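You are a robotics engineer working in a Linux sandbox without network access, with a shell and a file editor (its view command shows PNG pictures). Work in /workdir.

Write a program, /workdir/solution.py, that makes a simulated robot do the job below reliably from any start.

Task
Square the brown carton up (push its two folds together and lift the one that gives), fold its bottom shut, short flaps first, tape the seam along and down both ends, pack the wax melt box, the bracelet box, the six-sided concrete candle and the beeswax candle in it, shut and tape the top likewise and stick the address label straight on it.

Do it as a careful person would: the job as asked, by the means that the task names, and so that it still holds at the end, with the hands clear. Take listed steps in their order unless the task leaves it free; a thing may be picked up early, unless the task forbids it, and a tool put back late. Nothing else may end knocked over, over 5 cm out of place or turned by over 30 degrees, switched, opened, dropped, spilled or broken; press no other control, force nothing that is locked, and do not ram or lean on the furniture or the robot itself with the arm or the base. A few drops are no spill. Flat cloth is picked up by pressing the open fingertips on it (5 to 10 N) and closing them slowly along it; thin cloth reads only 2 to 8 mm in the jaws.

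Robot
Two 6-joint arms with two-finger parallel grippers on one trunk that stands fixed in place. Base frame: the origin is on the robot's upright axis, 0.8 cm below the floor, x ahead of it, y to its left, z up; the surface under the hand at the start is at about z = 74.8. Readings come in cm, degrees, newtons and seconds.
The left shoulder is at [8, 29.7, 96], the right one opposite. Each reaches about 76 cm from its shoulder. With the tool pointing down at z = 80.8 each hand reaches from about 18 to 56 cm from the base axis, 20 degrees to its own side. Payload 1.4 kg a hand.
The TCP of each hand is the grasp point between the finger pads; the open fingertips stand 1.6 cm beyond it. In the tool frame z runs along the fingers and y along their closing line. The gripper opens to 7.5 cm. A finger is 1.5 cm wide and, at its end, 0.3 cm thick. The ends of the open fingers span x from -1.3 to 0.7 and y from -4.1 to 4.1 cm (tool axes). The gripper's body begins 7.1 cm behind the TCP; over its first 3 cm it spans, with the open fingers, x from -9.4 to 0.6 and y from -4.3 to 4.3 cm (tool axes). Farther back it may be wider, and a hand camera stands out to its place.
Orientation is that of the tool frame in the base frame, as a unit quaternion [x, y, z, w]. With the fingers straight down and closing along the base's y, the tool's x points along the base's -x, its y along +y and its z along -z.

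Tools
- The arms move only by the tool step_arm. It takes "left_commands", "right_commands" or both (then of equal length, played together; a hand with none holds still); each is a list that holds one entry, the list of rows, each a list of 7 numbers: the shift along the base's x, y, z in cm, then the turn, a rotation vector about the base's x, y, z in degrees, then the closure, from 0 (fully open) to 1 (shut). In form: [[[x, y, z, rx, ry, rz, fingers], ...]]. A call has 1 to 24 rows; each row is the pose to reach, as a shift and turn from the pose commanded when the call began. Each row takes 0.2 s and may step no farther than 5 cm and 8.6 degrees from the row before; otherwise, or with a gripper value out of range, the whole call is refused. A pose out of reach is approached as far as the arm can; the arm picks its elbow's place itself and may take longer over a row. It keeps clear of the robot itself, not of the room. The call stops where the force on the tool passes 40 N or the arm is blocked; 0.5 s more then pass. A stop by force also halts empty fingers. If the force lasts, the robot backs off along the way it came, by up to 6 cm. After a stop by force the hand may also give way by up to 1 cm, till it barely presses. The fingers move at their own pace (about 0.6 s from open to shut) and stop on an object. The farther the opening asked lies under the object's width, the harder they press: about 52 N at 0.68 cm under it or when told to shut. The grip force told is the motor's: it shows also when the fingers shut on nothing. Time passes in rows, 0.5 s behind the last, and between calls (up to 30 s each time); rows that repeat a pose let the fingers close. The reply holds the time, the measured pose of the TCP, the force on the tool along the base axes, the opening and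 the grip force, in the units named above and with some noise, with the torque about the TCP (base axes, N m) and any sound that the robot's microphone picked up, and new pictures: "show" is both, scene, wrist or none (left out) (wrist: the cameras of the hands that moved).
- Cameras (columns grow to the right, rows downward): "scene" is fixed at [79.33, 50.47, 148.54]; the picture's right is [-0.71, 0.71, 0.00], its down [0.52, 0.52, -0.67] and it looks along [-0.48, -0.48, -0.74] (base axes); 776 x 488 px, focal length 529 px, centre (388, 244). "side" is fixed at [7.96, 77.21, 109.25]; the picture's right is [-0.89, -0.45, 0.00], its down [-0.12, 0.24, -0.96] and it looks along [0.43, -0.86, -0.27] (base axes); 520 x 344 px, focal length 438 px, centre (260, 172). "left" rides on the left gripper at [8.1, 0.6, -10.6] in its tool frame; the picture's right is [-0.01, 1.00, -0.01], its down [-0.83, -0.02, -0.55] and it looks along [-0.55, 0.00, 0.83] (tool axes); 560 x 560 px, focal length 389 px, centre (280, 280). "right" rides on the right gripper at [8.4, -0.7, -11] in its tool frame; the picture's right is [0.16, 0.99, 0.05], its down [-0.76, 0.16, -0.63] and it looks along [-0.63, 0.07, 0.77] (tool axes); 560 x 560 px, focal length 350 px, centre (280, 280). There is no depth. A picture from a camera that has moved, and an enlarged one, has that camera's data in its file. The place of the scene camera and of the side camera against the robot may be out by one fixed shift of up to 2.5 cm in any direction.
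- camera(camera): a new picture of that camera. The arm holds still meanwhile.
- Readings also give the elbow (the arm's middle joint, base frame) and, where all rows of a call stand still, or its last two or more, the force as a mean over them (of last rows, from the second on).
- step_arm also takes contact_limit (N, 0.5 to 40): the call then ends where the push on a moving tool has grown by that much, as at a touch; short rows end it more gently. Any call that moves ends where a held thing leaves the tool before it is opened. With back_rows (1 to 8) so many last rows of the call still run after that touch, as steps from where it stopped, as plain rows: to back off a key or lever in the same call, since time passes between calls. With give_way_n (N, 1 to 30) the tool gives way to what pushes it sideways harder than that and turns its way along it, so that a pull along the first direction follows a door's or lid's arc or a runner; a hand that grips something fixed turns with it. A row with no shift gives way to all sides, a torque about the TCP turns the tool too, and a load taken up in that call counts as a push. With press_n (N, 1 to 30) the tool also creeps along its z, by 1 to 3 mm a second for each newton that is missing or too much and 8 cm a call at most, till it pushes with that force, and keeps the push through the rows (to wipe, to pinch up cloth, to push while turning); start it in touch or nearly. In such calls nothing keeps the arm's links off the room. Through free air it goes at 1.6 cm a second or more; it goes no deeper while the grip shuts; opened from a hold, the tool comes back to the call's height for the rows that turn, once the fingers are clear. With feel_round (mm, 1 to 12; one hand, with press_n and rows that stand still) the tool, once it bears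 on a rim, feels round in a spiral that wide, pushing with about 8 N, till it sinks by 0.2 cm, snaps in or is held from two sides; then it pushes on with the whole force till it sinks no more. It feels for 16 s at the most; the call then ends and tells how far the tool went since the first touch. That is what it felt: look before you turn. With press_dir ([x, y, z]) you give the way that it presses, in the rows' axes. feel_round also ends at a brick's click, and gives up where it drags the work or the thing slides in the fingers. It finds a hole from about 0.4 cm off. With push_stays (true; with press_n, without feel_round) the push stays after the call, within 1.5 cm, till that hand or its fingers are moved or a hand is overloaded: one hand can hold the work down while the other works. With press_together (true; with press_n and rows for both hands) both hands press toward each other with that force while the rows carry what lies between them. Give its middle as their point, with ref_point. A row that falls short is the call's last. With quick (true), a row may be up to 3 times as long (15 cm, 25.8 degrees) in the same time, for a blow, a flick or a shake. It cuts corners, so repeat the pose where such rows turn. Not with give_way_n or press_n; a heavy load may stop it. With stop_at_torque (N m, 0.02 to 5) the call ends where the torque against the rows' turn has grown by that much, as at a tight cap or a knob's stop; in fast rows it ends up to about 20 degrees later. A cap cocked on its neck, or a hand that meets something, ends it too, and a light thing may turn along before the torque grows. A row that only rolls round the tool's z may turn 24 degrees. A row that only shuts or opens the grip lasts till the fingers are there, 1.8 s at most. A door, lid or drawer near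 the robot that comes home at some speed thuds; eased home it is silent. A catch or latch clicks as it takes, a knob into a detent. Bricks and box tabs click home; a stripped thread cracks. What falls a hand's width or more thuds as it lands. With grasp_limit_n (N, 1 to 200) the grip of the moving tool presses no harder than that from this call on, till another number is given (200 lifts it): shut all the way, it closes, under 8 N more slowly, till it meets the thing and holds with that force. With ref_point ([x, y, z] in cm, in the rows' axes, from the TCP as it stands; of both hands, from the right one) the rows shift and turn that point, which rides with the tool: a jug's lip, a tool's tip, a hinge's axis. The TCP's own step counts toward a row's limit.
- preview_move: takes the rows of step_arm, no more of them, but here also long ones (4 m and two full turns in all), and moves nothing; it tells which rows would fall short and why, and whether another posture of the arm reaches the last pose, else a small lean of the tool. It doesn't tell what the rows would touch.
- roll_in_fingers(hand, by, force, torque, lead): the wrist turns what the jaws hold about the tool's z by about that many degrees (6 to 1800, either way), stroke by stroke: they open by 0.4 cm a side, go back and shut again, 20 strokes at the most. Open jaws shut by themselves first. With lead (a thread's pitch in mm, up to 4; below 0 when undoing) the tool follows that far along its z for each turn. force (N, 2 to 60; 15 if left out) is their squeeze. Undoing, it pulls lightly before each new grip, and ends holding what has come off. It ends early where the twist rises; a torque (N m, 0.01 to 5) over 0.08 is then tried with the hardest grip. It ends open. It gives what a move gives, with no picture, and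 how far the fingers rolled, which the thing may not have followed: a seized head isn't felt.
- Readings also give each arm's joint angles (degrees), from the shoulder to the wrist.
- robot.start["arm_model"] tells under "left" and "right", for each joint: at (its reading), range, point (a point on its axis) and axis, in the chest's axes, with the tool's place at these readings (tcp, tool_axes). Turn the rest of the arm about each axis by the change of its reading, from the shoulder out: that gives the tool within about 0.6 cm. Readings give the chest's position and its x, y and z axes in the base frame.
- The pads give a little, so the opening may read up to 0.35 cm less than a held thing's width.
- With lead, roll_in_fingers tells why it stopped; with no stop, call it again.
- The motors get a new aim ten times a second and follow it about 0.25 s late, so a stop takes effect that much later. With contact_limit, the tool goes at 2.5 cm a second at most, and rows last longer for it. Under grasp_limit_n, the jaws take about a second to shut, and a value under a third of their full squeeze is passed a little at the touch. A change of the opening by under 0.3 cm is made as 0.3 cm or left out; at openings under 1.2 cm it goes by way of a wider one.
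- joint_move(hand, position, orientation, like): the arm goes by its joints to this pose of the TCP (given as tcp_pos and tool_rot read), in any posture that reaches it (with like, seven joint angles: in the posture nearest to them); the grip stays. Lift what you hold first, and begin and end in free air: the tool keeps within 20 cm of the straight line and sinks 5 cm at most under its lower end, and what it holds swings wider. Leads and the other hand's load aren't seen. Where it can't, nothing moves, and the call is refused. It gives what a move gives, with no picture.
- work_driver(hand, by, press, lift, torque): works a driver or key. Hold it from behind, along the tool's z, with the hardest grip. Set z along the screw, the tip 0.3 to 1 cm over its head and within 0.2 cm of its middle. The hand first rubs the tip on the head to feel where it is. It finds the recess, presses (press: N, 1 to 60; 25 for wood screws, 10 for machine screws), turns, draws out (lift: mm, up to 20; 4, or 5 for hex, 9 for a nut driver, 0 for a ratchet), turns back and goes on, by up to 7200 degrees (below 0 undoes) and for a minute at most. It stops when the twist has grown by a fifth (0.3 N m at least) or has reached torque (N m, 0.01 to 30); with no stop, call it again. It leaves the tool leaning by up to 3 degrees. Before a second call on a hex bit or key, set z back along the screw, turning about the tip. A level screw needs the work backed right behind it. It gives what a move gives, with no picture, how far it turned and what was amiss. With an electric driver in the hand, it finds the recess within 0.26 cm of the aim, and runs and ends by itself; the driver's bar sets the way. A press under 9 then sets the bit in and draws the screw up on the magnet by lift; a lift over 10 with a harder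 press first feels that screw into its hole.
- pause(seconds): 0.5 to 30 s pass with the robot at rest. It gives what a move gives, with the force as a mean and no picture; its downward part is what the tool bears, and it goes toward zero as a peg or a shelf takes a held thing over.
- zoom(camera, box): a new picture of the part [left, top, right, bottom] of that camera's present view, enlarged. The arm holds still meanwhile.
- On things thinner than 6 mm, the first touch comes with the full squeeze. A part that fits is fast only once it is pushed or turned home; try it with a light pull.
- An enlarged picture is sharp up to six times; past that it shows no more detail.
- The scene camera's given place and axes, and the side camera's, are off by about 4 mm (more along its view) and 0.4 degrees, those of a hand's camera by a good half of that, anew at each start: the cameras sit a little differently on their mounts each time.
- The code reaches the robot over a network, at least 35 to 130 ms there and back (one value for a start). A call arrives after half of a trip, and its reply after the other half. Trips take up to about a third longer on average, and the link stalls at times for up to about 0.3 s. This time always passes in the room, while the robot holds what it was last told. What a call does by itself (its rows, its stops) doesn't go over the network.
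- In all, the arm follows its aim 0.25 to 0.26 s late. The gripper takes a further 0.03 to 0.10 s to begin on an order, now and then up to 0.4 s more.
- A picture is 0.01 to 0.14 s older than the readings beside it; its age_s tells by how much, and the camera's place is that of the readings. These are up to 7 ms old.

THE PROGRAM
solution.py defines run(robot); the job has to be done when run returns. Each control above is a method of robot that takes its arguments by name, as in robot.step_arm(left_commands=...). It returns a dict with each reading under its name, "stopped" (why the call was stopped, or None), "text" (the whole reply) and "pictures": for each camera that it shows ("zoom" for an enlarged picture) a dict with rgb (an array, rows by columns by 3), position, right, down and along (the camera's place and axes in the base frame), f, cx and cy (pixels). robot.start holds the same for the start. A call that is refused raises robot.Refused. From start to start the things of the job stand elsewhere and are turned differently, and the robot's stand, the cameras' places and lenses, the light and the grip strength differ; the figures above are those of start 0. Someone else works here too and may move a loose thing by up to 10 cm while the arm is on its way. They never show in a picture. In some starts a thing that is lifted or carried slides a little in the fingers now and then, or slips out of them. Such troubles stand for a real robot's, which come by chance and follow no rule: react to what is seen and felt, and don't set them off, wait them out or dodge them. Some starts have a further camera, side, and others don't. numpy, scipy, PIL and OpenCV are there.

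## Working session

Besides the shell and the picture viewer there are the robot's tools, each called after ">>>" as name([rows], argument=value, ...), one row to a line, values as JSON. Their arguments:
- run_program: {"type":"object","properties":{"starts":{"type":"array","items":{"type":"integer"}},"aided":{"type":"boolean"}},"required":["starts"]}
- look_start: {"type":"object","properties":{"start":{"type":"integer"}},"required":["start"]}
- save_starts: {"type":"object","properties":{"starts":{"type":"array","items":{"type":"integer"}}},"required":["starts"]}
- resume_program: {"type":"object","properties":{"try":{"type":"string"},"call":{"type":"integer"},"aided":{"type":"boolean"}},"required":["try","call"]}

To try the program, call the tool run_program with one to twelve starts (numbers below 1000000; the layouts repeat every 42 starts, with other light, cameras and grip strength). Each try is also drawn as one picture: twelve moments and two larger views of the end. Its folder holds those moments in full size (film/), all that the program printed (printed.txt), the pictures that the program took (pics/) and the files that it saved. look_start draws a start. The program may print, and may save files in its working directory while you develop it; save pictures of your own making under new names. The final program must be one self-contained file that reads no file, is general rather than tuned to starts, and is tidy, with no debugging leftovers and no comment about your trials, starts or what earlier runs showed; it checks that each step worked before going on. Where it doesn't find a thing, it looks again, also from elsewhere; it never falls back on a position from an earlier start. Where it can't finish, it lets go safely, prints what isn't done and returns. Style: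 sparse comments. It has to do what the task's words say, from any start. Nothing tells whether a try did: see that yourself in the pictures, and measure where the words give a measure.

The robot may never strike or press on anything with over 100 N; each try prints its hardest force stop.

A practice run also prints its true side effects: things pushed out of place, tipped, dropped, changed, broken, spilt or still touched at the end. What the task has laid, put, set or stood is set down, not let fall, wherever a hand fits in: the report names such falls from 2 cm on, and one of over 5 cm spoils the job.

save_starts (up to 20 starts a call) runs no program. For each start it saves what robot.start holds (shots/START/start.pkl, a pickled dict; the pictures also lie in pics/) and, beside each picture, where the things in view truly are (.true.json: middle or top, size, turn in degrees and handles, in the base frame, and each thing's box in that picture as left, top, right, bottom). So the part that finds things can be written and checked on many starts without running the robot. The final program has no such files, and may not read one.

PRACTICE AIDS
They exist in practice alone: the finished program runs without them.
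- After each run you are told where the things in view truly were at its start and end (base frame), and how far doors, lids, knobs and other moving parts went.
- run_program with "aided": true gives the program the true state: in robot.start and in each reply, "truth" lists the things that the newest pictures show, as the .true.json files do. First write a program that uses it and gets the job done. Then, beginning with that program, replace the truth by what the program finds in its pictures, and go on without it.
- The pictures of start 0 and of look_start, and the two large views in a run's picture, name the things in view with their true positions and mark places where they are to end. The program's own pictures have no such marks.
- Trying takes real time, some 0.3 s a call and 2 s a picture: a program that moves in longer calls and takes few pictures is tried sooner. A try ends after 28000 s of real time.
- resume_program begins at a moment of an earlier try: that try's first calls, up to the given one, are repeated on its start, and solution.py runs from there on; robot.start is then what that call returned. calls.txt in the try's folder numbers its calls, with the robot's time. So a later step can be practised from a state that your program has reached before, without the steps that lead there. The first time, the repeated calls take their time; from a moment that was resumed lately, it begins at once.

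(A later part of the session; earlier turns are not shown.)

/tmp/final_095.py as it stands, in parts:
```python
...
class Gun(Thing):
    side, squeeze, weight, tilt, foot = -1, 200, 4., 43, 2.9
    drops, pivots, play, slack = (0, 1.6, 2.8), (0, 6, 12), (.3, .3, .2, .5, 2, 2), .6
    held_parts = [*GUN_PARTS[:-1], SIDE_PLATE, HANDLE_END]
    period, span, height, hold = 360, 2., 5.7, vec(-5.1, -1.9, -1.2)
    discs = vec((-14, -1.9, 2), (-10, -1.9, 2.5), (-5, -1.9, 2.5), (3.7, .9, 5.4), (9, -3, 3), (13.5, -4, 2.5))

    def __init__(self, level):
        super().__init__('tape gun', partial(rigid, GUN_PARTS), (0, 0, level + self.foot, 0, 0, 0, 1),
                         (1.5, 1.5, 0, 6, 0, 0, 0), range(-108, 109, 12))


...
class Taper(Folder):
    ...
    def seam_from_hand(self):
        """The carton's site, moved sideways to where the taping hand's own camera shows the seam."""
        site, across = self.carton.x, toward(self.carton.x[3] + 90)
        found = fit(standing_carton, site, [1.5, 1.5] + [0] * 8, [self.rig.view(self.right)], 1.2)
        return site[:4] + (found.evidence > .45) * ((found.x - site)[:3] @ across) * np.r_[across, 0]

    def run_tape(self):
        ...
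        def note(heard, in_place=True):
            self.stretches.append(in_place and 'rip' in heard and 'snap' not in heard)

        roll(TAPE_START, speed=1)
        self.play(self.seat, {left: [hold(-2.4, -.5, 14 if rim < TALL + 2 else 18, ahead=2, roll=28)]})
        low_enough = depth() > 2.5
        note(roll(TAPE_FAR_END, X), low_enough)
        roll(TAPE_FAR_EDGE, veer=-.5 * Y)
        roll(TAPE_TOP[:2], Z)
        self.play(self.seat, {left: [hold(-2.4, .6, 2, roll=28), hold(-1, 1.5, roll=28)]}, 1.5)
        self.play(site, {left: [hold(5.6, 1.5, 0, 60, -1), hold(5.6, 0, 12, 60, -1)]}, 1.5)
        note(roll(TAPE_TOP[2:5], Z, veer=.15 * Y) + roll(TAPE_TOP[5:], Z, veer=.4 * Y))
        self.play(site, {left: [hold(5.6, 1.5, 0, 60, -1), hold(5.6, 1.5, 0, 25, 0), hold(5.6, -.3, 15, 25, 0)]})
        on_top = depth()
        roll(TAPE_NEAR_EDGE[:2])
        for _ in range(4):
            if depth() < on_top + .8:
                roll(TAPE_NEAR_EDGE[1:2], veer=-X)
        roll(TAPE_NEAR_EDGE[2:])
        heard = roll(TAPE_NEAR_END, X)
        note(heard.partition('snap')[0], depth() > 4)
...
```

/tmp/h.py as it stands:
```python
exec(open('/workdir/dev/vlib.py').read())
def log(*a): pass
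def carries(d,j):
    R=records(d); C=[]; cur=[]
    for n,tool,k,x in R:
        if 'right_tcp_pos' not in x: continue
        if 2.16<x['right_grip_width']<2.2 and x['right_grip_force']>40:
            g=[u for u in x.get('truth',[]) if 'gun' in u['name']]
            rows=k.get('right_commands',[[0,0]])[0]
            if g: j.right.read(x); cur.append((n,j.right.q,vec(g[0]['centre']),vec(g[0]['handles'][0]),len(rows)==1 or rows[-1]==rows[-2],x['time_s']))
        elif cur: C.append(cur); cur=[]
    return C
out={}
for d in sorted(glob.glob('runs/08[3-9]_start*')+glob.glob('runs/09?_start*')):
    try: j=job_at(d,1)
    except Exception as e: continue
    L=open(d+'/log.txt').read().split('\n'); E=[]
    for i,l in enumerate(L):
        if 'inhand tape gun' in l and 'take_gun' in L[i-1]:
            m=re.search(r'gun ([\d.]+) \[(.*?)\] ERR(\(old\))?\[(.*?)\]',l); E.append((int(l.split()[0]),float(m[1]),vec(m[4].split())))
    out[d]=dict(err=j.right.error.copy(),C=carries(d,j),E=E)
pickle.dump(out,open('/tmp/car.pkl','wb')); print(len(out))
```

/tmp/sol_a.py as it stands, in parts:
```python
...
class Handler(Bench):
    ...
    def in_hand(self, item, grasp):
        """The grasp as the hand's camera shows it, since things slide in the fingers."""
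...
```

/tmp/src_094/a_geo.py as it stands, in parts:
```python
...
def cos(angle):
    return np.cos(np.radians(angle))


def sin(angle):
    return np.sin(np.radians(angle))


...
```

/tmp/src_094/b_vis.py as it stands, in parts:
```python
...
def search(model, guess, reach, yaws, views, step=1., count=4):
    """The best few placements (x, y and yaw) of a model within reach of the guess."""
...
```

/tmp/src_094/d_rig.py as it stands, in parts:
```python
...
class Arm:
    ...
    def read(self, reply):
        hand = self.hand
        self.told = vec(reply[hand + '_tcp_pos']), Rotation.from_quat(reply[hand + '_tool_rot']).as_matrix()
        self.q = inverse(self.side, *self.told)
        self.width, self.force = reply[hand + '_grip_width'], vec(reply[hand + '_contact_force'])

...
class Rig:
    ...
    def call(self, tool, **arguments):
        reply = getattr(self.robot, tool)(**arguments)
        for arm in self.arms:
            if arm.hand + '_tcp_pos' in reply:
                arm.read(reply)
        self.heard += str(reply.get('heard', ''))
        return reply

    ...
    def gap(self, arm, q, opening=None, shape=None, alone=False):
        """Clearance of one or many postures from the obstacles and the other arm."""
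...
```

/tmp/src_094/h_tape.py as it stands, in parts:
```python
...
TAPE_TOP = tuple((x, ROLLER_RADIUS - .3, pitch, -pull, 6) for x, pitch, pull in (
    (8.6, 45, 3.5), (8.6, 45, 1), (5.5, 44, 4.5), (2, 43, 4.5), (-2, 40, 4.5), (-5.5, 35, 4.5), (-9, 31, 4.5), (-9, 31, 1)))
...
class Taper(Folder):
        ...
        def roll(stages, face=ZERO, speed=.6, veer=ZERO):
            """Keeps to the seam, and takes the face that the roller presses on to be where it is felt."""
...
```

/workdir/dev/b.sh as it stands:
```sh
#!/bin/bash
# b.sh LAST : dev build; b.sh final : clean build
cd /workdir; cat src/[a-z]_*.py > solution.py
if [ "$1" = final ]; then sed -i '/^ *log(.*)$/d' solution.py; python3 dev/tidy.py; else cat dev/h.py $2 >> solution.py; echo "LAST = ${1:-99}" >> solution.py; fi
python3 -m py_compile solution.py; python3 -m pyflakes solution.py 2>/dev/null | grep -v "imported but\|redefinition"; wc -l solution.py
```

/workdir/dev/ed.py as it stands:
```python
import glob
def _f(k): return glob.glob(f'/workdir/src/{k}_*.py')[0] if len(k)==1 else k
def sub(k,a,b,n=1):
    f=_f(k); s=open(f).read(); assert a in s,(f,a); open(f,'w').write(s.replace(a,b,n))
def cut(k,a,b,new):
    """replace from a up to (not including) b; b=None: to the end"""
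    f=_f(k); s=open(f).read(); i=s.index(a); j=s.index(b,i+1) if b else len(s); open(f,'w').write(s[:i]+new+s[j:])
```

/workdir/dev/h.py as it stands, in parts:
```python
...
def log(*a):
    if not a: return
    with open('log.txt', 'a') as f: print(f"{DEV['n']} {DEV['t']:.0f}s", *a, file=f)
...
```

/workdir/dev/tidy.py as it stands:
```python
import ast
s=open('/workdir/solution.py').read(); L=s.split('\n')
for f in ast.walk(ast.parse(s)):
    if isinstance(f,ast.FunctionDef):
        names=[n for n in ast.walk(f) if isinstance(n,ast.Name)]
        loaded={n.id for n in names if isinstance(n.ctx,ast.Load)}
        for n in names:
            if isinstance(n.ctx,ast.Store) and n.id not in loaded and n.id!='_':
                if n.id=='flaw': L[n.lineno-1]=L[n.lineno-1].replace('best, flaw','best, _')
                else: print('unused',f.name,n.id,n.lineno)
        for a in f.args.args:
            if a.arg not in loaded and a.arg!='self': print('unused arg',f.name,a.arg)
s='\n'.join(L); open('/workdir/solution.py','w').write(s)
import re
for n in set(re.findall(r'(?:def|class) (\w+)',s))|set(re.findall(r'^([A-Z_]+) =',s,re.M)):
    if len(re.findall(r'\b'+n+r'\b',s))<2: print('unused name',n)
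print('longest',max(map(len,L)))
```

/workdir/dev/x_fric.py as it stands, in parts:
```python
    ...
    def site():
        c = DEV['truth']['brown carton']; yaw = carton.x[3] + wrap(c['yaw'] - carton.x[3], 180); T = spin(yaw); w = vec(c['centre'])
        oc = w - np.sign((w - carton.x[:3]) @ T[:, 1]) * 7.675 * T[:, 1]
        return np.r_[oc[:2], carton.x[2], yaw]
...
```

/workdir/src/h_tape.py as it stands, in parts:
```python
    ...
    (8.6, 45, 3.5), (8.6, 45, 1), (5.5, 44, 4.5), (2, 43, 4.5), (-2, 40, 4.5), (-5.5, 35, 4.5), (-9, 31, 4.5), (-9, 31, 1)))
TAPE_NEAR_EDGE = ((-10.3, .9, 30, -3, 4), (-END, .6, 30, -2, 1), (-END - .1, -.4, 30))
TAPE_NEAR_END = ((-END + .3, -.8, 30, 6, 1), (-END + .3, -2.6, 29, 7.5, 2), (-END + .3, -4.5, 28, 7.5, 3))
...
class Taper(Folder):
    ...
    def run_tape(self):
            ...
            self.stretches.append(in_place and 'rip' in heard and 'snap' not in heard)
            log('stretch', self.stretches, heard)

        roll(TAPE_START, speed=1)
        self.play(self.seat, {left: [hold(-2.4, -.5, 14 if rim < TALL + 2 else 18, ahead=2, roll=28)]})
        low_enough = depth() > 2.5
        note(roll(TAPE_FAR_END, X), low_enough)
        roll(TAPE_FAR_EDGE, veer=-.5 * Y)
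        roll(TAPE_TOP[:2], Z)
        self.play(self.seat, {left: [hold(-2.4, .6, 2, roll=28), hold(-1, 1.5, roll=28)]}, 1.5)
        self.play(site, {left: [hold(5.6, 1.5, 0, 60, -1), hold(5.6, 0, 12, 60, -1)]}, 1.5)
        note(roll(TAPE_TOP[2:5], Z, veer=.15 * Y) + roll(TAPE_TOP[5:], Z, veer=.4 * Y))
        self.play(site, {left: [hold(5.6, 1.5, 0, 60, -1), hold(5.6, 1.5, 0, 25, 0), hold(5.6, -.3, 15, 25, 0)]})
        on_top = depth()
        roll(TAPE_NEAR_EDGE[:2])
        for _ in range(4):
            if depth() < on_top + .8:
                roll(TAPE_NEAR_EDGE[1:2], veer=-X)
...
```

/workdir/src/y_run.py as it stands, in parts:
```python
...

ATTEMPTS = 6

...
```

```bash
cd /workdir; cat > dev/lane2.py <<'E'
import re,glob,sys,numpy as np
np.set_printoptions(precision=1,suppress=True,linewidth=200)
A={0:[],1:[]};S={0:[],1:[]}
for d in sorted(sum((glob.glob(f'/workdir/runs/{r}_start*') for r in sys.argv[1:]),[])):
    rows=[];k=0;fresh=False
    for l in open(d+'/log.txt'):
        if '== 9 ' in l or '== 13 ' in l or '== 14 ' in l: k=1
        if ' roller ' in l:
            n=[float(a) for a in re.findall(r'-?\d+\.?\d*',l.split('roller')[1])]
            n[5]+=5.05*np.sin(np.radians(n[9]-90))/np.cos(np.radians(n[7])); n.append(n[8]-(n[9]-90)*np.tan(np.radians(n[7])))
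            if n[0]>13.5 and n[2]>2: rows=[]
            rows.append(n)
            if len(rows)==19 and abs(n[5])<5: A[k].append(np.array(rows)); S[k].append([d[-12:],'',np.nan,np.nan]); fresh=True
        if fresh and ' stretch ' in l: S[k][-1][1]=re.sub('[^TF]','',l.split(']')[0])
        if fresh and ' strip ' in l:
            n=[float(a) for a in re.findall(r'-?\d+\.?\d*(?:e-?\d+)?',l.split('strip')[1])]; S[k][-1][2:]=n[2],n[4]; fresh=False
for k in A:
    if not A[k]: continue
    a=np.array(A[k]); print(k,len(a))
    for name,v in (('x',a[:,:,4]),('z',a[:,:,6]),('true',a[:,:,5]),('read',a[:,:,1]),('diff',a[:,:,5]-a[:,:,1]),('lean',a[:,:,9]-90),('steer',a[:,:,-1]),('fy',a[:,:,11]),('shift',a[:,:,14])):
        print(f'{name:6}',' '.join('%5.1f'%b for b in v.mean(0))); 
        if name not in 'xz': print('    sd',' '.join('%5.1f'%b for b in v.std(0)))
    s=np.array([r[2:] for r in S[k]]); print('strip',np.nanmean(s,0),np.nanstd(s,0))
    o=np.argsort(-a[:,9:14,5].mean(1))
    for i in (list(o[:7])+list(o[-3:]) if len(o)>12 else o): print(S[k][i][0],S[k][i][1],'%4.1f %4.1f |'%tuple(S[k][i][2:]),' '.join('%4.1f'%b for b in a[i,:,5]))
E
python3 dev/lane2.py 088 089 090 091 092 093 094 096
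```

```text
0 67
x       14.4  14.2  14.1  12.5  12.3  12.1  11.2   9.8   8.3   7.6   7.8   4.7   1.2  -2.5  -5.8  -9.1  -9.1 -10.5 -13.1
z        2.9  -1.4  -4.1  -4.7  -3.3  -1.7   0.3   1.0   1.0   0.9   0.9   0.9   0.9   0.9   0.9   0.9   0.8   0.7  -0.9
true    -0.7  -0.0  -0.5  -0.2  -0.5  -0.5   0.4   0.2  -0.0   0.1   0.1   0.1   0.3  -0.1  -0.1  -0.3  -0.2   0.2   0.0
    sd   0.8   0.9   0.8   0.8   0.7   0.8   1.0   1.0   0.8   0.8   0.8   0.7   0.7   0.6   0.7   0.6   0.6   0.6   0.6
read    -0.5   0.4   0.0   0.2  -0.4  -0.5   0.4   0.1  -0.3  -0.1  -0.1   0.2   0.4   0.1   0.2   0.1   0.4   0.1  -0.2
    sd   0.3   0.3   0.1   0.2   0.1   0.2   0.4   0.3   0.4   0.3   0.2   0.2   0.1   0.1   0.1   0.1   0.1   0.2   0.2
diff    -0.3  -0.5  -0.5  -0.4  -0.1  -0.0   0.0   0.1   0.2   0.3   0.2  -0.1  -0.1  -0.2  -0.3  -0.4  -0.6   0.2   0.2
    sd   0.8   0.8   0.8   0.8   0.8   0.8   0.8   0.8   0.8   0.7   0.7   0.6   0.6   0.6   0.6   0.6   0.6   0.6   0.6
lean    -1.8  -0.9  -0.8  -0.3  -1.0  -1.7   0.3   1.4   2.2   1.9   1.7   1.9   2.3   2.0   1.3   0.5   0.1  -0.1  -1.0
    sd   1.2   1.4   1.6   1.7   1.3   1.1   1.3   1.3   1.3   1.2   1.3   1.1   1.2   1.1   1.1   1.0   0.9   0.9   1.1
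steer   -0.7  -7.6 -13.7 -15.1 -13.4  -9.4  -5.7  -3.0   0.2   1.2   1.3   1.1   1.3   1.1   1.0   0.8   0.8   0.7   1.0
    sd   1.9   1.7   1.6   1.2   1.3   1.0   1.2   1.4   1.3   1.3   1.3   1.3   1.3   1.3   1.4   1.4   1.5   1.5   1.5
fy       1.6   0.3   1.0   0.8   1.1   1.7   0.4   0.4  -0.7  -1.6  -1.3  -1.3  -1.9  -1.7  -1.7  -1.4  -0.1  -0.8   0.6
    sd   0.9   0.5   0.2   0.4   0.4   0.5   0.5   0.7   0.7   0.6   0.5   0.5   0.5   0.7   0.7   0.9   1.1   1.3   1.3
shift    0.3   0.0   0.0  -0.1   0.1   0.4  -0.3  -0.9  -1.2  -1.1  -0.9  -0.9  -1.0  -0.9  -0.6  -0.3  -0.2  -0.2  -0.1
    sd   0.2   0.1   0.1   0.1   0.1   0.1   0.2   0.3   0.3   0.2   0.2   0.1   0.1   0.1   0.1   0.1   0.1   0.1   0.1
strip [-0.1 -0.2] [0.2 0.5]
092_start153 FFF -1.6 -4.1 |  1.9  2.8  2.2  2.4  2.4  2.4  3.6  3.6  2.3  2.5  2.6  2.4  2.0  0.9  1.0  0.9  1.0  1.2  1.3
092_start153 FFT -1.1 -0.4 |  0.6  2.0  1.7  1.8  1.8  1.9  3.0  2.8  2.2  2.2  2.1  2.2  2.2  1.1  1.1  1.0  1.1  1.3  1.0
092_start153 TTT -0.0 -0.5 | -0.0  0.3 -0.3  0.3  1.1  1.8  3.7  2.8  0.2  1.7  1.8  1.7  1.3  0.8  0.3  0.0 -0.2  0.9  0.0
091_start142 TTT -0.2 -0.0 | -0.9  0.4 -0.1  0.1  0.2  0.6  2.4  2.6  2.1  2.1  2.1  0.7  0.8  0.8  0.7  0.5  0.5  0.9  1.1
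089_start111 TTT -0.1  0.2 |  0.7  1.3  1.1  0.9  1.0  1.5  3.5  3.2  1.2  1.4  1.4  1.3  1.4  0.9  0.6  0.1  0.3  0.5  0.7
093_start156 TTT -0.1 -0.0 |  0.4  0.3  0.2  0.4  0.5  0.4  1.3  0.9  0.9  1.0  1.0  1.3  1.6  1.2  1.4  1.1  1.4  1.6  1.1
090_start137 TTT -0.1  0.2 | -0.6  0.3 -0.1  1.1  0.7  0.6  1.7  1.5  1.0  1.0  1.0  1.3  1.2  1.1  0.8  1.0  0.8  1.2  1.1
090_start137 TTF -0.0  0.0 | -1.5 -1.2 -1.6 -1.4 -1.3 -1.5 -1.0 -1.2 -1.1 -1.2 -1.2 -1.1 -0.8 -1.0 -1.1 -1.2 -1.0 -0.9 -0.8
090_start135 TTT  0.0 -0.6 | -1.3 -0.6 -1.1 -1.0 -1.6 -1.6 -0.5 -0.5 -1.2 -1.2 -1.4 -1.0 -0.6 -1.2 -1.1 -1.1 -0.9 -0.6 -0.5
092_start153 FFF  0.3 -0.7 | -4.0 -4.1 -4.2 -4.1 -2.5 -0.7 -0.4 -1.2 -1.2 -1.0 -1.1 -1.4 -1.6 -1.6 -2.0 -1.9 -2.0 -1.5 -1.3
1 59
x       14.8  14.6  14.5  12.6  12.5  12.4  11.5   9.8   8.5   7.8   8.0   4.9   1.4  -2.4  -5.8  -9.0  -9.0 -10.4 -13.1
z        3.2  -0.8  -3.9  -4.7  -3.7  -1.7   0.3   1.0   1.0   1.0   1.0   1.0   1.0   1.0   1.0   0.9   0.9   0.8  -1.0
true    -0.6   0.1  -0.4   0.0  -0.3  -0.3   0.6   0.5   0.1   0.1   0.1   0.6   0.8   0.4   0.4   0.2   0.2   0.0  -0.2
    sd   0.5   0.5   0.5   0.5   0.4   0.5   0.6   0.6   0.6   0.5   0.6   0.5   0.5   0.5   0.5   0.5   0.5   0.5   0.4
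read    -0.5   0.4   0.0   0.4  -0.4  -0.4   0.4   0.2  -0.3  -0.3  -0.2   0.2   0.5   0.2   0.3   0.1   0.4   0.0  -0.2
    sd   0.4   0.2   0.1   0.1   0.1   0.1   0.3   0.2   0.2   0.2   0.1   0.1   0.1   0.1   0.1   0.1   0.1   0.2   0.2
diff    -0.2  -0.3  -0.4  -0.3   0.1   0.2   0.2   0.3   0.4   0.4   0.3   0.3   0.3   0.2   0.2   0.0  -0.1  -0.0  -0.0
    sd   0.5   0.4   0.4   0.4   0.4   0.5   0.5   0.5   0.5   0.5   0.5   0.4   0.4   0.4   0.4   0.5   0.5   0.4   0.5
lean    -1.7  -0.7  -0.6   0.0  -0.5  -0.9   1.1   2.6   2.9   2.3   2.1   2.3   2.8   2.4   1.9   1.0   0.4   0.4  -0.6
    sd   0.9   0.7   0.8   0.8   1.1   1.3   1.4   1.3   1.3   1.2   1.3   1.2   1.3   1.2   1.2   1.1   0.9   0.8   1.1
steer   -0.3  -7.3 -13.5 -14.9 -12.9  -9.1  -5.4  -2.7   0.6   1.4   1.4   1.5   1.6   1.5   1.5   1.2   1.2   1.1   1.4
    sd   0.9   0.7   0.7   1.0   0.8   0.8   0.8   0.8   0.8   0.9   0.8   0.9   0.9   1.0   1.0   1.2   1.2   1.1   1.1
fy       1.6   1.0   1.0   0.4  -0.0   0.8   0.1   0.1  -1.1  -1.7  -1.1  -1.6  -1.9  -1.9  -2.1  -1.8   0.2  -0.6   0.3
    sd   1.0   0.7   0.1   0.5   0.5   0.6   0.4   0.5   0.5   0.5   0.4   0.5   0.6   0.6   1.0   1.5   1.2   1.7   1.6
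shift    0.3   0.0   0.0  -0.2   0.1   0.3  -0.4  -1.0  -1.3  -1.1  -1.0  -0.9  -1.0  -1.0  -0.7  -0.4  -0.2  -0.2  -0.1
    sd   0.2   0.1   0.1   0.1   0.1   0.1   0.1   0.1   0.1   0.1   0.1   0.1   0.1   0.1   0.2   0.1   0.1   0.1   0.1
strip [-0.  -0.1] [0.3 0.2]
096_start164 TFT  2.2 -0.2 | -0.5  0.7 -0.1  0.5  0.8  1.1  2.7  2.0  1.6  1.8  1.8  1.9  2.3  2.0  2.1  1.8  2.0  1.1  1.1
091_start124 TFT -0.1 -0.2 |  0.8  0.9  0.5  1.0  0.7  0.8  1.3  1.6  1.8  1.9  1.8  1.7  1.9  0.9  1.3  1.0  1.2  0.8  0.4
092_start153 TTT -0.2 -0.2 | -0.8 -0.3 -0.7  0.2  0.6  1.0  2.5  1.7  1.4  1.4  1.4  1.2  1.3  0.9  0.5 -0.1 -0.2 -0.4 -0.5
096_start164 TTT -0.1 -0.3 |  0.1 -0.1 -0.4 -0.1  0.3  0.6  1.3  1.7  0.8  0.8  0.9  1.3  1.5  1.3  1.3  1.0  1.1  0.8 -0.1
089_start111 TTT  0.0 -0.2 | -0.0  0.9  0.6  0.9  0.8  0.9  2.2  1.7  1.1  1.3  1.1  1.1  1.2  0.6  0.2 -0.5 -0.3 -0.2 -0.6
089_start114 TTT -0.1  0.1 | -0.2  0.4 -0.0  0.2  0.2  0.3  0.9  1.2  0.5  0.4  0.5  1.2  1.5  1.3  1.1  1.1  1.0  0.8  0.5
089_start116 TTT -0.1  0.1 | -2.0 -1.5 -1.8 -1.4 -0.7  0.2  1.2  0.7  0.7  0.6  0.7  1.1  1.3  1.2  1.0  0.8  0.9  0.5  0.5
092_start148 TTF -0.2  0.2 | -0.5 -1.1 -1.3 -1.0 -1.0 -1.2 -0.4 -1.0 -0.7 -0.6 -0.6 -0.4 -0.1 -0.6 -0.4 -0.8 -0.7 -1.2 -1.0
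090_start128 TTT  0.1 -0.2 | -0.8 -0.7 -1.0 -0.7 -1.3 -1.4 -0.3 -0.6 -1.1 -0.9 -1.0 -0.2 -0.1 -0.3 -0.4 -0.8 -0.6 -0.8 -0.9
090_start130 FTF -0.0 -0.1 | -1.6 -1.7 -2.3 -1.9 -1.6 -1.5 -0.6 -1.0 -1.4 -1.4 -1.6 -1.2 -0.9 -1.1 -1.0 -1.4 -1.3 -1.7 -1.6
```

```bash
cd /workdir; python3 - <<'E'
exec(open('/workdir/dev/ed.py').read())
sub('h',"""TAPE_NEAR_EDGE = (""","""TAPE_EASE = ((8.6, 2.6, 45, -1),) * 2
TAPE_NEAR_EDGE = (""")
sub('h',"""        roll(TAPE_TOP[:2], Z)
""","""        roll(TAPE_TOP[:1], Z)
        roll(TAPE_EASE, veer=.4 * Y)  # lets the gun untwist in the soft pads
        roll(TAPE_TOP[1:2], Z)
""")
E
dev/b.sh 14
```

```text
2536 solution.py
```

>>> resume_program(try="096_start164", call=505, aided=true)

```text
start 164: the program ran to its end; ended at 1664 s after 358 calls; force stops 0; side effects: none; picture: runs/097_start164/film.png
truly, at the start (base frame, cm): brown carton middle [34.7, 10.5, 74.2], turned -54.0 degrees; wax melt box middle [55.1, 21.5, 75.4], turned 33.0 degrees; brown carton inside top [30.9, 7.8, 81.9], turned -54.0 degrees; bracelet box middle [44.2, 42.7, 75.6], turned -75.0 degrees; six-sided concrete candle middle [32.8, 30.0, 76.1], turned -148.0 degrees; beeswax candle middle [28.0, 38.3, 77.6], turned -32.0 degrees; address label middle [37.7, -48.0, 81.6], turned -85.0 degrees; brown carton front bottom flap middle [27.3, 5.2, 74.2], turned to 0.0 degrees (shut 90.0, open 0.0); brown carton left bottom flap middle [25.9, 7.8, 74.9], turned to 0.0 degrees (shut 90.0, open 0.0); brown carton back bottom flap middle [36.1, -7.0, 75.1], turned to 0.0 degrees (shut 90.0, open 0.0); brown carton right bottom flap middle [38.2, -9.2, 74.5], turned to -0.0 degrees (shut 90.0, open 0.0); brown carton left top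 flap middle [40.0, 18.1, 74.9], turned to 0.0 degrees (shut 90.0, open 0.0); brown carton left wall middle [33.0, 13.0, 74.9], turned to 2.0 degrees (shut 90.0, open 0.0); brown carton back wall middle [43.5, -1.6, 75.1], turned to 178.0 degrees (shut 90.0, open 0.0); brown carton front top flap middle [42.1, 15.9, 74.2], turned to 0.0 degrees (shut 90.0, open 0.0); brown carton back top flap middle [50.9, 3.7, 75.1], turned to 0.0 degrees (shut 90.0, open 0.0)
truly, at the end (base frame, cm): brown carton middle [43.5, 5.9, 79.5], turned 32.0 degrees; wax melt box middle [53.1, 2.2, 76.1], turned 32.0 degrees; brown carton inside top [47.6, -0.6, 74.8], turned 32.0 degrees; bracelet box middle [53.0, 2.6, 79.0], turned 32.0 degrees; six-sided concrete candle middle [42.5, -5.7, 76.8], turned -178.0 degrees; beeswax candle middle [45.8, 0.0, 78.1], turned -7.0 degrees; address label middle [37.7, -48.0, 81.6], turned -85.0 degrees; red tape gun middle [29.4, -36.5, 76.9], turned 39.0 degrees; label feeder middle [40.3, -47.8, 77.8], turned -85.0 degrees; brown carton left wall middle [38.8, -6.2, 79.5], turned to 87.8 degrees (shut 90.0, open 0.0); brown carton left top flap middle [42.0, -4.0, 84.5], turned to 90.0 degrees (shut 90.0, open 0.0)
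truly, parts that move: brown carton front bottom flap turns from 90 (shut) to 0 (open) degrees: 0 at the start, -1.5 to 90.4 on the way, 90 at the end; brown carton left bottom flap turns from 90 (shut) to 0 (open) degrees: 0 at the start, 0 to 148 on the way, 89.7 at the end; brown carton back bottom flap turns from 90 (shut) to 0 (open) degrees: 0 at the start, -13.1 to 90.6 on the way, 90 at the end; brown carton right bottom flap turns from 90 (shut) to 0 (open) degrees: -0 at the start, -0 to 160.7 on the way, 89.7 at the end; brown carton left top flap turns from 90 (shut) to 0 (open) degrees: 0 at the start, -116.1 to 101.3 on the way, 90 at the end; brown carton left wall turns from 90 (shut) to 0 (open) degrees: 2 at the start, 2 to 129.9 on the way, 87.8 at the end; brown carton back wall turns from 90 (shut) to 0 (open) degrees: 178 at the start, 50.1 to 178 on the way, 92.2 at the end; brown carton front top flap turns from 90 (shut) to 0 (open) degrees: 0 at the start, -1.5 to 90.3 on the way, 90.3 at the end
FAILED 14 tape Failed('the tape did not run off in one piece')
cpu 67 s, 245 MB
```

```bash
cd /workdir; cat > dev/tp.py <<'E'
"""tp.py RUN START [PASSES]: compact listing of tape passes"""
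import re,sys,numpy as np
d=f'/workdir/runs/{sys.argv[1]}_start{sys.argv[2]}'; P=[]; h=''
for l in open(d+'/log.txt'):
    if ' roll:' in l: h=('r'*l.count('rip')+'S'*l.count('snap')); w=re.search(r'w(\d\.\d+)',l)[1]; g=re.search(r'gap(\S+)',l)
    if ' seam ' in l or (' inhand ' in l and 'gun' in l and len(sys.argv)>4): print(l.strip()[:110])
    if ' roller ' in l:
        n=[float(a) for a in re.findall(r'-?\d+\.?\d*',l.split('roller')[1])]
        n[5]+=5.05*np.sin(np.radians(n[9]-90))/np.cos(np.radians(n[7]))
        if n[0]>13.5 and n[2]>2: P.append([l.split()[0]])
        P[-1].append((n,h,w,g[1] if g else ''))
for p in P[:int(sys.argv[3]) if len(sys.argv)>3 else 9]:
    print('pass at',p[0]); a=np.array([r[0] for r in p[1:]])[3:]
    for name,v in (('x',a[:,4]),('z',a[:,6]),('true',a[:,5]),('read',a[:,1]),('lean',a[:,9]-90),('shift',a[:,14])): print(f'{name:6}',''.join('%6.1f'%b for b in v))
    for k in (1,3): print('      ',''.join('%6s'%r[k] for r in p[4:]))
E
python3 dev/tp.py 097 164 3 v
```

```text
506 1000s seam 0.66 [0.2  0.17 0.  ]
544 1074s inhand tape gun 0.59 [ 0.   0.1  0.  -0.   6.4  0.2] ERR[-0.4 -0.   0.2] -42
589 1149s inhand tape gun 0.59 [-0.   0.   0.2 -0.   1.   0.2] ERR[-0.2 -0.2  0. ] -41
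593 1158s inhand tape gun 0.52 [ 0.3  0.1  0.2  0.1 -0.3 -0.1] ERR[0.5 0.3 0. ] -33
594 1158s seam 0.6 [-0.03  0.22  0.  ]
632 1234s inhand tape gun 0.64 [-0.2  0.   0.1 -0.   5.9  0.3] ERR[-0.4 -0.   0.1] -41
701 1356s inhand tape gun 0.56 [ 0.1  0.1  0.1 -0.   4.   0.2] ERR[-0.3  0.  -0.4] -40
705 1364s inhand tape gun 0.48 [-0.   0.   0.3  0.2  4.5  0.2] ERR[-0.   0.5  0.2] -33
706 1364s seam 0.53 [-0.03  0.22  0.  ]
744 1440s inhand tape gun 0.58 [-0.  -0.1  0.1  0.   5.7 -0.6] ERR[-0.5 -0.2  0.5] -40
814 1566s inhand tape gun 0.58 [ 0.1  0.1  0.  -0.   3.6 -0.1] ERR[-0.2 -0.1 -0.5] -40
818 1576s inhand tape gun 0.52 [ 0.  -0.   0.2  0.2 -1.  -0.1] ERR[0.2 0.3 0.2] -33
819 1576s seam 0.53 [0.21 0.32 0.  ]
857 1650s inhand tape gun 0.62 [-0.   0.1  0.1 -0.1  6.7  0.3] ERR[-0.5 -0.   0.1] -39
pass at 507
x        12.8  12.8  12.5  11.0   9.7   8.2   7.6   7.3   7.3   7.9   4.5   1.1  -2.7  -6.3  -9.4  -9.6 -10.6 -13.5 -12.8 -11.9 -12.0 -12.0 -11.9 -12.1 -12.6 -15.9
z        -4.7  -3.9  -2.1   0.6   1.1   1.1   1.0   1.6   1.9   1.1   1.1   1.0   1.1   1.1   1.0   0.9   1.0  -1.2  -1.5  -1.5  -3.7  -6.0  -5.9  -5.6  -5.4  -6.2
true      0.4   0.8   1.2   3.0   2.0   1.6   1.8   1.0   1.9   2.1   2.8   2.4   2.6   2.4   1.8   1.9   1.3   1.2   0.7   0.9   1.5   1.4   1.3   1.4   1.3   1.2
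read      0.5  -0.4  -0.3   1.3   0.3  -0.1  -0.0  -0.4   0.4   0.3   1.1   0.8   0.7   0.8   0.3   0.4  -0.1  -0.3  -0.4  -0.3   0.3  -0.0   0.1   0.3   0.3   0.0
lean      2.0   4.0   4.0   8.0   8.0   8.0   7.0   5.0   5.0   5.0   7.0   7.0   7.0   6.0   5.0   4.0   4.0   3.0   1.0   0.0   1.0   1.0   2.0   3.0   3.0   2.0
shift    -0.2   0.1   0.4  -0.8  -1.4  -1.6  -1.2  -0.4  -0.2  -0.3  -0.7  -0.9  -1.1  -1.0  -0.7  -0.5  -0.3  -0.1   0.3   0.6   0.5   0.6   0.7   0.6   0.6   0.7
            r     r     r     r                                               S                             r                 r     r   rrS           S            
                                  2.6   1.0  -0.3   0.2  -0.0  -0.2   1.0  -0.6  -0.2   2.5                                                         2.1   0.9      
pass at 595
x        12.8  12.6  12.6  11.0   9.3   8.2   7.3   7.1   7.3   7.9   4.6   0.9  -3.0  -6.2  -9.7  -9.5 -12.8 -14.0 -12.9 -11.9 -12.0 -12.0 -11.9 -12.0 -12.4 -16.1
z        -4.3  -3.6  -1.8   0.7   1.0   1.2   1.1   1.5   1.9   1.0   1.1   1.0   1.1   1.1   0.9   1.0  -1.8  -2.1  -1.6  -1.4  -3.9  -6.1  -5.8  -5.5  -5.3  -6.0
true      0.1   0.6   0.9   2.5   1.8   1.4   1.2   0.7   1.5   1.8   2.4   2.2   1.8   1.8   1.8   1.5   0.7   0.4   0.6   0.5   0.7   0.8   0.8   1.0   1.0   0.9
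read      0.2  -0.3  -0.1   1.2   0.5  -0.0  -0.0  -0.3   0.6   0.4   1.1   1.0   0.6   0.6   0.7   0.5  -0.2  -0.6  -0.2  -0.2   0.1   0.0   0.2   0.3   0.3   0.0
lean      1.0   3.0   3.0   6.0   7.0   8.0   6.0   4.0   4.0   5.0   6.0   6.0   6.0   5.0   5.0   4.0   3.0   1.0   0.0   0.0   0.0   0.0   1.0   2.0   2.0   2.0
shift    -0.2   0.2   0.3  -0.7  -1.4  -1.6  -1.2  -0.5  -0.3  -0.4  -0.8  -1.1  -1.2  -1.0  -0.9  -0.7  -0.4   0.0   0.3   0.5   0.6   0.7   0.8   0.7   0.6   0.7
            r     r     r     r           r                                         S                       r                 r     r   rrS         rSS            
                                  2.4   1.1  -0.2   0.3  -0.0  -0.3   1.2  -0.4   0.4   2.8                                                         2.1   1.0      
pass at 707
x        12.9  12.6  12.3  11.8  10.3   8.6   7.9   7.6   7.3   7.8   4.7   1.1  -2.5  -6.1  -9.1  -9.3 -10.5 -13.5 -12.8 -11.8 -12.0 -12.1 -12.0 -12.2 -12.4 -16.2
z        -4.5  -4.0  -2.1   0.3   1.0   1.0   1.2   1.7   1.7   1.0   1.1   1.0   1.1   1.0   1.0   0.9   0.8  -1.4  -1.6  -1.5  -3.8  -6.8  -6.3  -5.9  -5.4  -6.5
true     -0.3   0.7   1.0   1.6   1.9   1.8   1.6   0.5   1.7   2.0   2.3   2.4   2.0   2.0   1.7   1.7   1.0   0.6   0.1   0.7   1.2   0.3   1.0   1.0   1.2   0.9
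read      0.2  -0.2  -0.1   0.2   0.5   0.3   0.1  -0.7   0.7   0.4   1.1   0.9   0.5   0.7   0.5   0.6   0.1  -0.4  -0.6  -0.2   0.3  -0.5   0.2   0.3   0.5   0.1
lean      0.0   3.0   3.0   5.0   6.0   7.0   6.0   4.0   4.0   4.0   5.0   6.0   5.0   5.0   4.0   3.0   3.0   2.0   0.0   0.0   1.0  -1.0   1.0   1.0   2.0   1.0
shift    -0.1   0.2   0.4  -0.1  -0.8  -1.4  -1.2  -0.3  -0.2  -0.3  -0.7  -0.9  -1.0  -0.9  -0.6  -0.5  -0.4  -0.1   0.4   0.6   0.6   1.1   1.1   1.0   0.8   0.9
            r     r     r     r                       r                             S                       r                 r     r   rrS           S            
                                        1.6   0.5   1.3   0.3   0.2   1.9   1.1   1.7                                                               2.1   0.8      
```

```bash
cd /workdir; grep -n "def in_hand" -A32 src/f_goods.py; grep -n "def push_left_flap" -A8 src/g_carton.py; grep -n "def grasp_on" -B3 -A10 src/f_goods.py
```

```text
125:    def in_hand(self, item, grasp, drops=(0,)):
126-        """The grasp as the hand's camera shows it, since things slide in the fingers."""
127-        arm = item.held
128-        close = [self.rig.view(arm)]
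129-        sources = [(close + [self.rig.scene(arm.point(), 20)], .33), (close, .45)] if item is self.gun else [(close, .4)]
130-        R = arm.pose()[1] @ grasp.R.T
131-        origin = arm.point(PAD) - R @ grasp.point
132-        sliding = frame(Z, grasp.R[:, 1])
133-
134-        def model(x):
135-            return placed(item.held_parts, *(R @ part for part in slid(x)))
136-
137-        def slid(x):
138-            S = turn(sliding @ x[3:])
139-            return origin @ R + sliding @ x[:3] + grasp.point - S @ grasp.point, S
140-
141-        guesses = [vec(0, 0, -drop, 0, pitch, 0) for drop in drops for pitch in item.pivots]
142-        for views, enough in sources:
143-            found = best_fit(model, guesses, item.play, views, window=.6, slack=item.slack)
144-            log('inhand', item.name, round(found.evidence, 2), found.x.round(1), miss(item, np.r_[R @ slid(found.x)[0], 0, 0, 0, item.x[6]]))
145-            if found.evidence > enough:
146-                shift, S = slid(found.x)
147-                return grasp._replace(point=(grasp.point + origin @ R - shift) @ S, R=S.T @ grasp.R)
148-        return grasp
149-
150-    def put(self, item, site, grasp):
151-        arm = item.held
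152-        self.go(arm, site, above(grasp, 5), .7)
153-        grasp = self.in_hand(item, grasp, item.drops)
154-        self.play(site, {arm: [above(grasp, .1)]})
155-        self.release(item, site, max(item.span + 2, 5))
156-        self.play(site, {arm: [above(grasp, 5.5)]}, 2)
157-
70:def push_left_flap(rim, y, z, down=0., tilt=78., x=-1.5, ahead=0., roll=0.):
71-    """The left fingers, nearly level and across the carton."""
72-    return Aim(vec(x, y, rim + z), leaning(tilt, -90, -90) @ spin(roll), 1, vec(ahead, 0, -down))
73-
74-
75-def back_wall(rim, out, up=0.):
76-    """The left fingertips keep the carton from sliding their way."""
77-    return Aim(vec(-3.5, SHORT / 2 + .5 + out, rim - 1.5 + up), leaning(65, -90, -90), .1)
78-
26-    return aim._replace(point=aim.point + height * Z - back * aim.R[..., 2], force=ZERO)
27-
28-
29:def grasp_on(item, tilt, roll, cant=0., along=0.):
30-    cant, along = (vec(value)[..., None] * toward(roll) for value in (cant, along))
31-    return Aim(item.hold + along, turn(cant) @ leaning(tilt, roll, roll), by=PAD)
32-
33-
34-def one_of(aims, index):
35-    return aims._replace(point=aims.point[index], R=aims.R[index])
36-
37-
38-def rolled(grasp, angle):
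39-    return grasp._replace(point=grasp.point @ turn(-angle * X), R=turn(angle * X) @ grasp.R)
```

```bash
cd /workdir; python3 - <<'E'
exec(open('/workdir/dev/ed.py').read())
sub('h',"""        roll(TAPE_EASE, veer=.4 * Y)  # lets the gun untwist in the soft pads
""","""        roll(TAPE_EASE[:1])
        log(len([rig.call('camera', camera=c) for c in ('left', 'side') if c in rig.robot.start['pictures']]))
        grasp = self.in_hand(gun, grasp)
        roll(TAPE_EASE)
""")
sub('y',"ATTEMPTS = 6","ATTEMPTS = 2")
E
dev/b.sh 14
```

```text
2539 solution.py
```

>>> resume_program(try="096_start164", call=505, aided=true)

```text
start 164: the program ran to its end; ended at 1090 s after 51 calls; force stops 0; side effects: none; picture: runs/098_start164/film.png
truly, at the start (base frame, cm): brown carton middle [34.7, 10.5, 74.2], turned -54.0 degrees; wax melt box middle [55.1, 21.5, 75.4], turned 33.0 degrees; brown carton inside top [30.9, 7.8, 81.9], turned -54.0 degrees; bracelet box middle [44.2, 42.7, 75.6], turned -75.0 degrees; six-sided concrete candle middle [32.8, 30.0, 76.1], turned -148.0 degrees; beeswax candle middle [28.0, 38.3, 77.6], turned -32.0 degrees; address label middle [37.7, -48.0, 81.6], turned -85.0 degrees; brown carton front bottom flap middle [27.3, 5.2, 74.2], turned to 0.0 degrees (shut 90.0, open 0.0); brown carton left bottom flap middle [25.9, 7.8, 74.9], turned to 0.0 degrees (shut 90.0, open 0.0); brown carton back bottom flap middle [36.1, -7.0, 75.1], turned to 0.0 degrees (shut 90.0, open 0.0); brown carton right bottom flap middle [38.2, -9.2, 74.5], turned to -0.0 degrees (shut 90.0, open 0.0); brown carton left top flap middle [40.0, 18.1, 74.9], turned to 0.0 degrees (shut 90.0, open 0.0); brown carton left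 wall middle [33.0, 13.0, 74.9], turned to 2.0 degrees (shut 90.0, open 0.0); brown carton back wall middle [43.5, -1.6, 75.1], turned to 178.0 degrees (shut 90.0, open 0.0); brown carton front top flap middle [42.1, 15.9, 74.2], turned to 0.0 degrees (shut 90.0, open 0.0); brown carton back top flap middle [50.9, 3.7, 75.1], turned to 0.0 degrees (shut 90.0, open 0.0)
truly, at the end (base frame, cm): brown carton middle [43.6, 5.8, 79.5], turned 32.0 degrees; address label middle [37.7, -48.0, 81.6], turned -85.0 degrees; brown carton front top flap middle [45.6, 2.6, 84.8], turned to 90.3 degrees (shut 90.0, open 0.0); brown carton left top flap middle [42.0, -4.1, 84.5], turned to 90.0 degrees (shut 90.0, open 0.0); brown carton back top flap middle [50.2, -3.6, 84.8], turned to 90.3 degrees (shut 90.0, open 0.0); brown carton right top flap middle [53.8, 3.0, 84.5], turned to 90.0 degrees (shut 90.0, open 0.0); brown carton left wall middle [38.9, -6.3, 79.5], turned to 87.9 degrees (shut 90.0, open 0.0); brown carton back wall middle [52.2, -6.9, 79.5], turned to 92.1 degrees (shut 90.0, open 0.0); brown carton right wall middle [56.9, 5.2, 79.5], turned to 87.9 degrees (shut 90.0, open 0.0); red tape gun middle [28.7, -36.9, 76.9], turned 42.0 degrees; carton leaflet middle [75.4, 3.2, 87.3], turned -95.0 degrees; label feeder middle [40.3, -47.8, 77.8], turned -85.0 degrees
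truly, parts that move: brown carton front bottom flap turns from 90 (shut) to 0 (open) degrees: 0 at the start, 0 to 90 on the way, 90 at the end; brown carton left bottom flap turns from 90 (shut) to 0 (open) degrees: 0 at the start, 0 to 0 on the way, 0 at the end; brown carton back bottom flap turns from 90 (shut) to 0 (open) degrees: 0 at the start, 0 to 0 on the way, 0 at the end; brown carton right bottom flap turns from 90 (shut) to 0 (open) degrees: -0 at the start, -0 to -0 on the way, -0 at the end; brown carton left top flap turns from 90 (shut) to 0 (open) degrees: 0 at the start, 0 to 90 on the way, 90 at the end; brown carton left wall turns from 90 (shut) to 0 (open) degrees: 2 at the start, 2 to 87.9 on the way, 87.9 at the end; brown carton back wall turns from 90 (shut) to 0 (open) degrees: 178 at the start, 92.1 to 178 on the way, 92.1 at the end; brown carton front top flap turns from 90 (shut) to 0 (open) degrees: 0 at the start, 0 to 90.3 on the way, 90.3 at the end
cpu 6 s, 238 MB
```

```bash
cd /workdir; python3 dev/tp.py 098 164 3 v; ls runs/098_start164/pics/*.png | head -12
```

```text
506 1000s seam 0.68 [0.19 0.17 0.  ]
520 1020s inhand tape gun 0.45 [ 0.2 -0.2  0.1  0.1  5.9 -1.3] ERR[ 0.1  0.1 -0.2] -40
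547 1077s inhand tape gun 0.6 [-0.2  0.2 -0.1 -0.   0.6  1.1] ERR[-0.5 -0.1  0.4] -43
pass at 507
x        12.7  12.7  12.5  11.3   9.7   8.6   7.8   7.8   7.5   7.6   8.0   4.7   1.5  -2.5  -6.0  -9.2  -9.2 -10.7 -13.4 -12.5 -12.0 -11.8 -11.8 -11.9 -12.2 -12.3 -15.4
z        -4.7  -3.8  -1.9   0.5   1.0   1.2   1.1   2.2   2.3   2.3   1.0   0.8   1.0   0.9   1.0   0.9   1.0   0.8  -1.5  -1.2  -1.3  -4.1  -6.3  -6.0  -5.8  -5.5  -6.2
true      0.4   0.8   1.1   2.5   2.0   1.6   1.7   0.6  -0.3  -0.3  -0.7   0.7   0.7   0.6   0.3  -0.1   0.0  -0.0  -0.8  -1.2  -0.7  -0.9  -0.6  -0.0   0.1  -0.0  -0.1
read      0.5  -0.3  -0.4   1.1   0.4  -0.1  -0.0  -1.0   0.2   0.1  -0.2   1.0   0.9   0.8   0.6   0.3   0.5   0.3  -0.4  -0.6  -0.2  -0.5  -0.1   0.5   0.5   0.4   0.1
lean      2.0   4.0   4.0   7.0   8.0   8.0   7.0   5.0   1.0   1.0   0.0   1.0   2.0   2.0   2.0   1.0   0.0   1.0   0.0  -2.0  -2.0  -3.0  -3.0  -2.0  -2.0  -2.0  -2.0
shift    -0.3   0.0   0.3  -0.7  -1.3  -1.6  -1.2  -0.5  -0.5  -0.5  -0.3  -0.6  -0.8  -1.0  -0.9  -0.6  -0.3  -0.4  -0.1   0.4   0.6   1.0   1.1   1.0   0.8   0.6   0.7
            r     r     r     r                                         r     r     r     r     r     r                             r     r   rrS           S            
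                                  2.7   1.1  -0.3   0.9   0.7   0.7   0.3   1.9   1.3   1.5                                                               2.1   0.8      
runs/098_start164/pics/560_right.png
runs/098_start164/pics/573_right.png
runs/098_start164/pics/574_zoom.png
runs/098_start164/pics/601_right.png
runs/098_start164/pics/602_zoom.png
runs/098_start164/pics/607_left.png
runs/098_start164/pics/609_right.png
runs/098_start164/pics/610_zoom.png
```

```bash
cd /workdir; python3 - <<'E'
import cv2,numpy as np
d='runs/098_start164/pics/'
def bright(im):
    g=np.log(.5)/np.log(np.clip(im.mean()/255,.1,.5)); return (255*(im/255.)**g).astype(np.uint8)
N=['560_right','573_right','574_zoom','607_left']
ims=[cv2.resize(bright(cv2.imread(d+n+'.png')),(420,420)) for n in N]
cv2.imwrite('/tmp/o.png',np.hstack(ims[:4]))
E
python3 - <<'E'
import re,glob,numpy as np
# in-hand fits at tape start: evidence and pivot, over dev runs
R=[]
for d in sorted(sum((glob.glob(f'/workdir/runs/{r}_start*') for r in ('090','091','092','096','097')),[])):
    L=open(d+'/log.txt').read().split('\n')
    for i,l in enumerate(L):
        if 'inhand tape gun' in l and 'take_gun:' in L[i-1]:
            n=[float(a) for a in re.findall(r'-?\d+\.?\d*',l.split('gun')[1])]; R.append(n[:10])
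R=np.array(R); np.set_printoptions(precision=2,suppress=True); print(len(R)); print(np.percentile(R,[0,5,50,95,100],axis=0))
E
```

```text
85
[[ 0.18 -0.5  -0.7  -0.3  -0.3  -1.4  -2.1  -0.5  -2.7  -0.7 ]
 [ 0.24 -0.3  -0.3  -0.28 -0.2  -1.1  -1.3  -0.3  -0.48 -0.26]
 [ 0.59  0.   -0.1   0.    0.    0.   -0.4   0.   -0.1   0.3 ]
 [ 0.65  0.28  0.    0.2   0.2   8.96  0.2   1.7   0.58  0.5 ]
 [ 0.67  0.3   0.1   0.3   0.3  13.7   0.7   2.9   2.5   0.7 ]]
```

View /tmp/o.png

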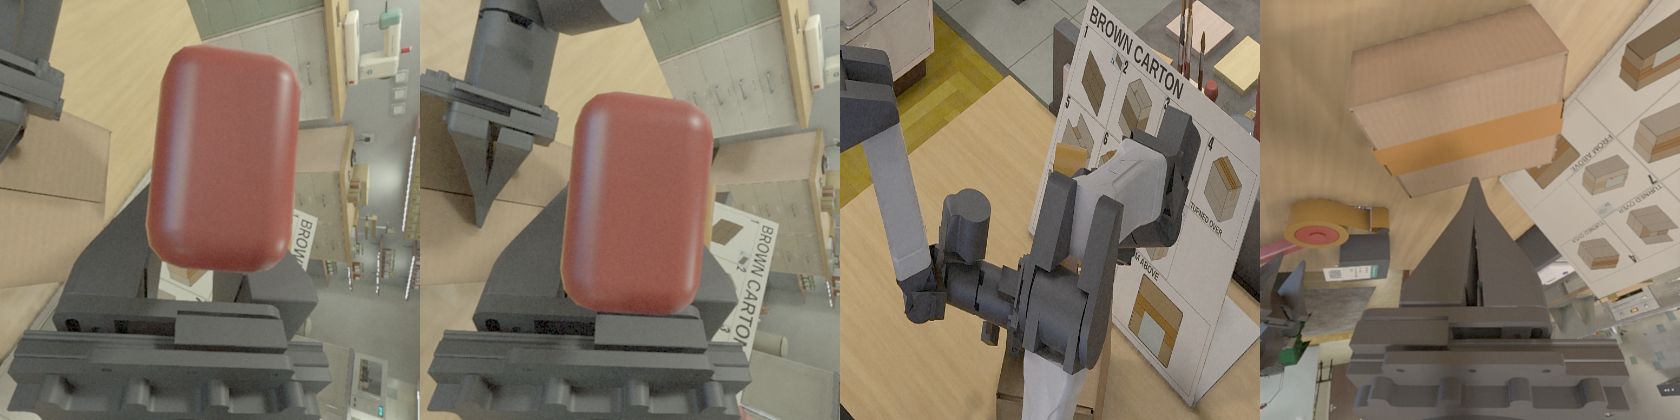

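```bash
cd /workdir; python3 - <<'E'
exec(open('/workdir/dev/ed.py').read())
sub('h',"""        log(len([rig.call('camera', camera=c) for c in ('left', 'side') if c in rig.robot.start['pictures']]))
        grasp = self.in_hand(gun, grasp)
""","""        grasp = self.in_hand(gun, grasp)  # the push on the far end may have twisted it in the fingers
""")
sub('h',"""        note(roll(TAPE_TOP[2:5], Z, veer=.15 * Y) + roll(TAPE_TOP[5:], Z, veer=.4 * Y))
""","""        note(roll(TAPE_TOP[2:3], Z, veer=-.7 * Y) + roll(TAPE_TOP[3:5], Z) + roll(TAPE_TOP[5:], Z, veer=.35 * Y))
""")
sub('h',"""        return site[:4] + (found.evidence > .45) * ((found.x - site)[:3] @ across) * np.r_[across, 0]
""","""        aside = (found.evidence > .45) * ((found.x - site)[:3] @ across) + (0, 0, -.7, .7)[self.rig.attempt]
        return site[:4] + aside * np.r_[across, 0]
""")
sub('e',"(0, 1.6, 2.8), (0, 6, 12),","(0, 1.6, 2.8), (0, -6, 6, 12),")
sub('y',"ATTEMPTS = 2","ATTEMPTS = 6")
E
sed -i 's/len(rows)==19/len(rows)==NR/; s/^A={0/NR=22 if int(sys.argv[1])>97 else 19\nA={0/; s/a\[:,9:14,5\]/a[:,NR-9:NR-4,5]/' dev/lane2.py
dev/b.sh
```

```text
2539 solution.py
```

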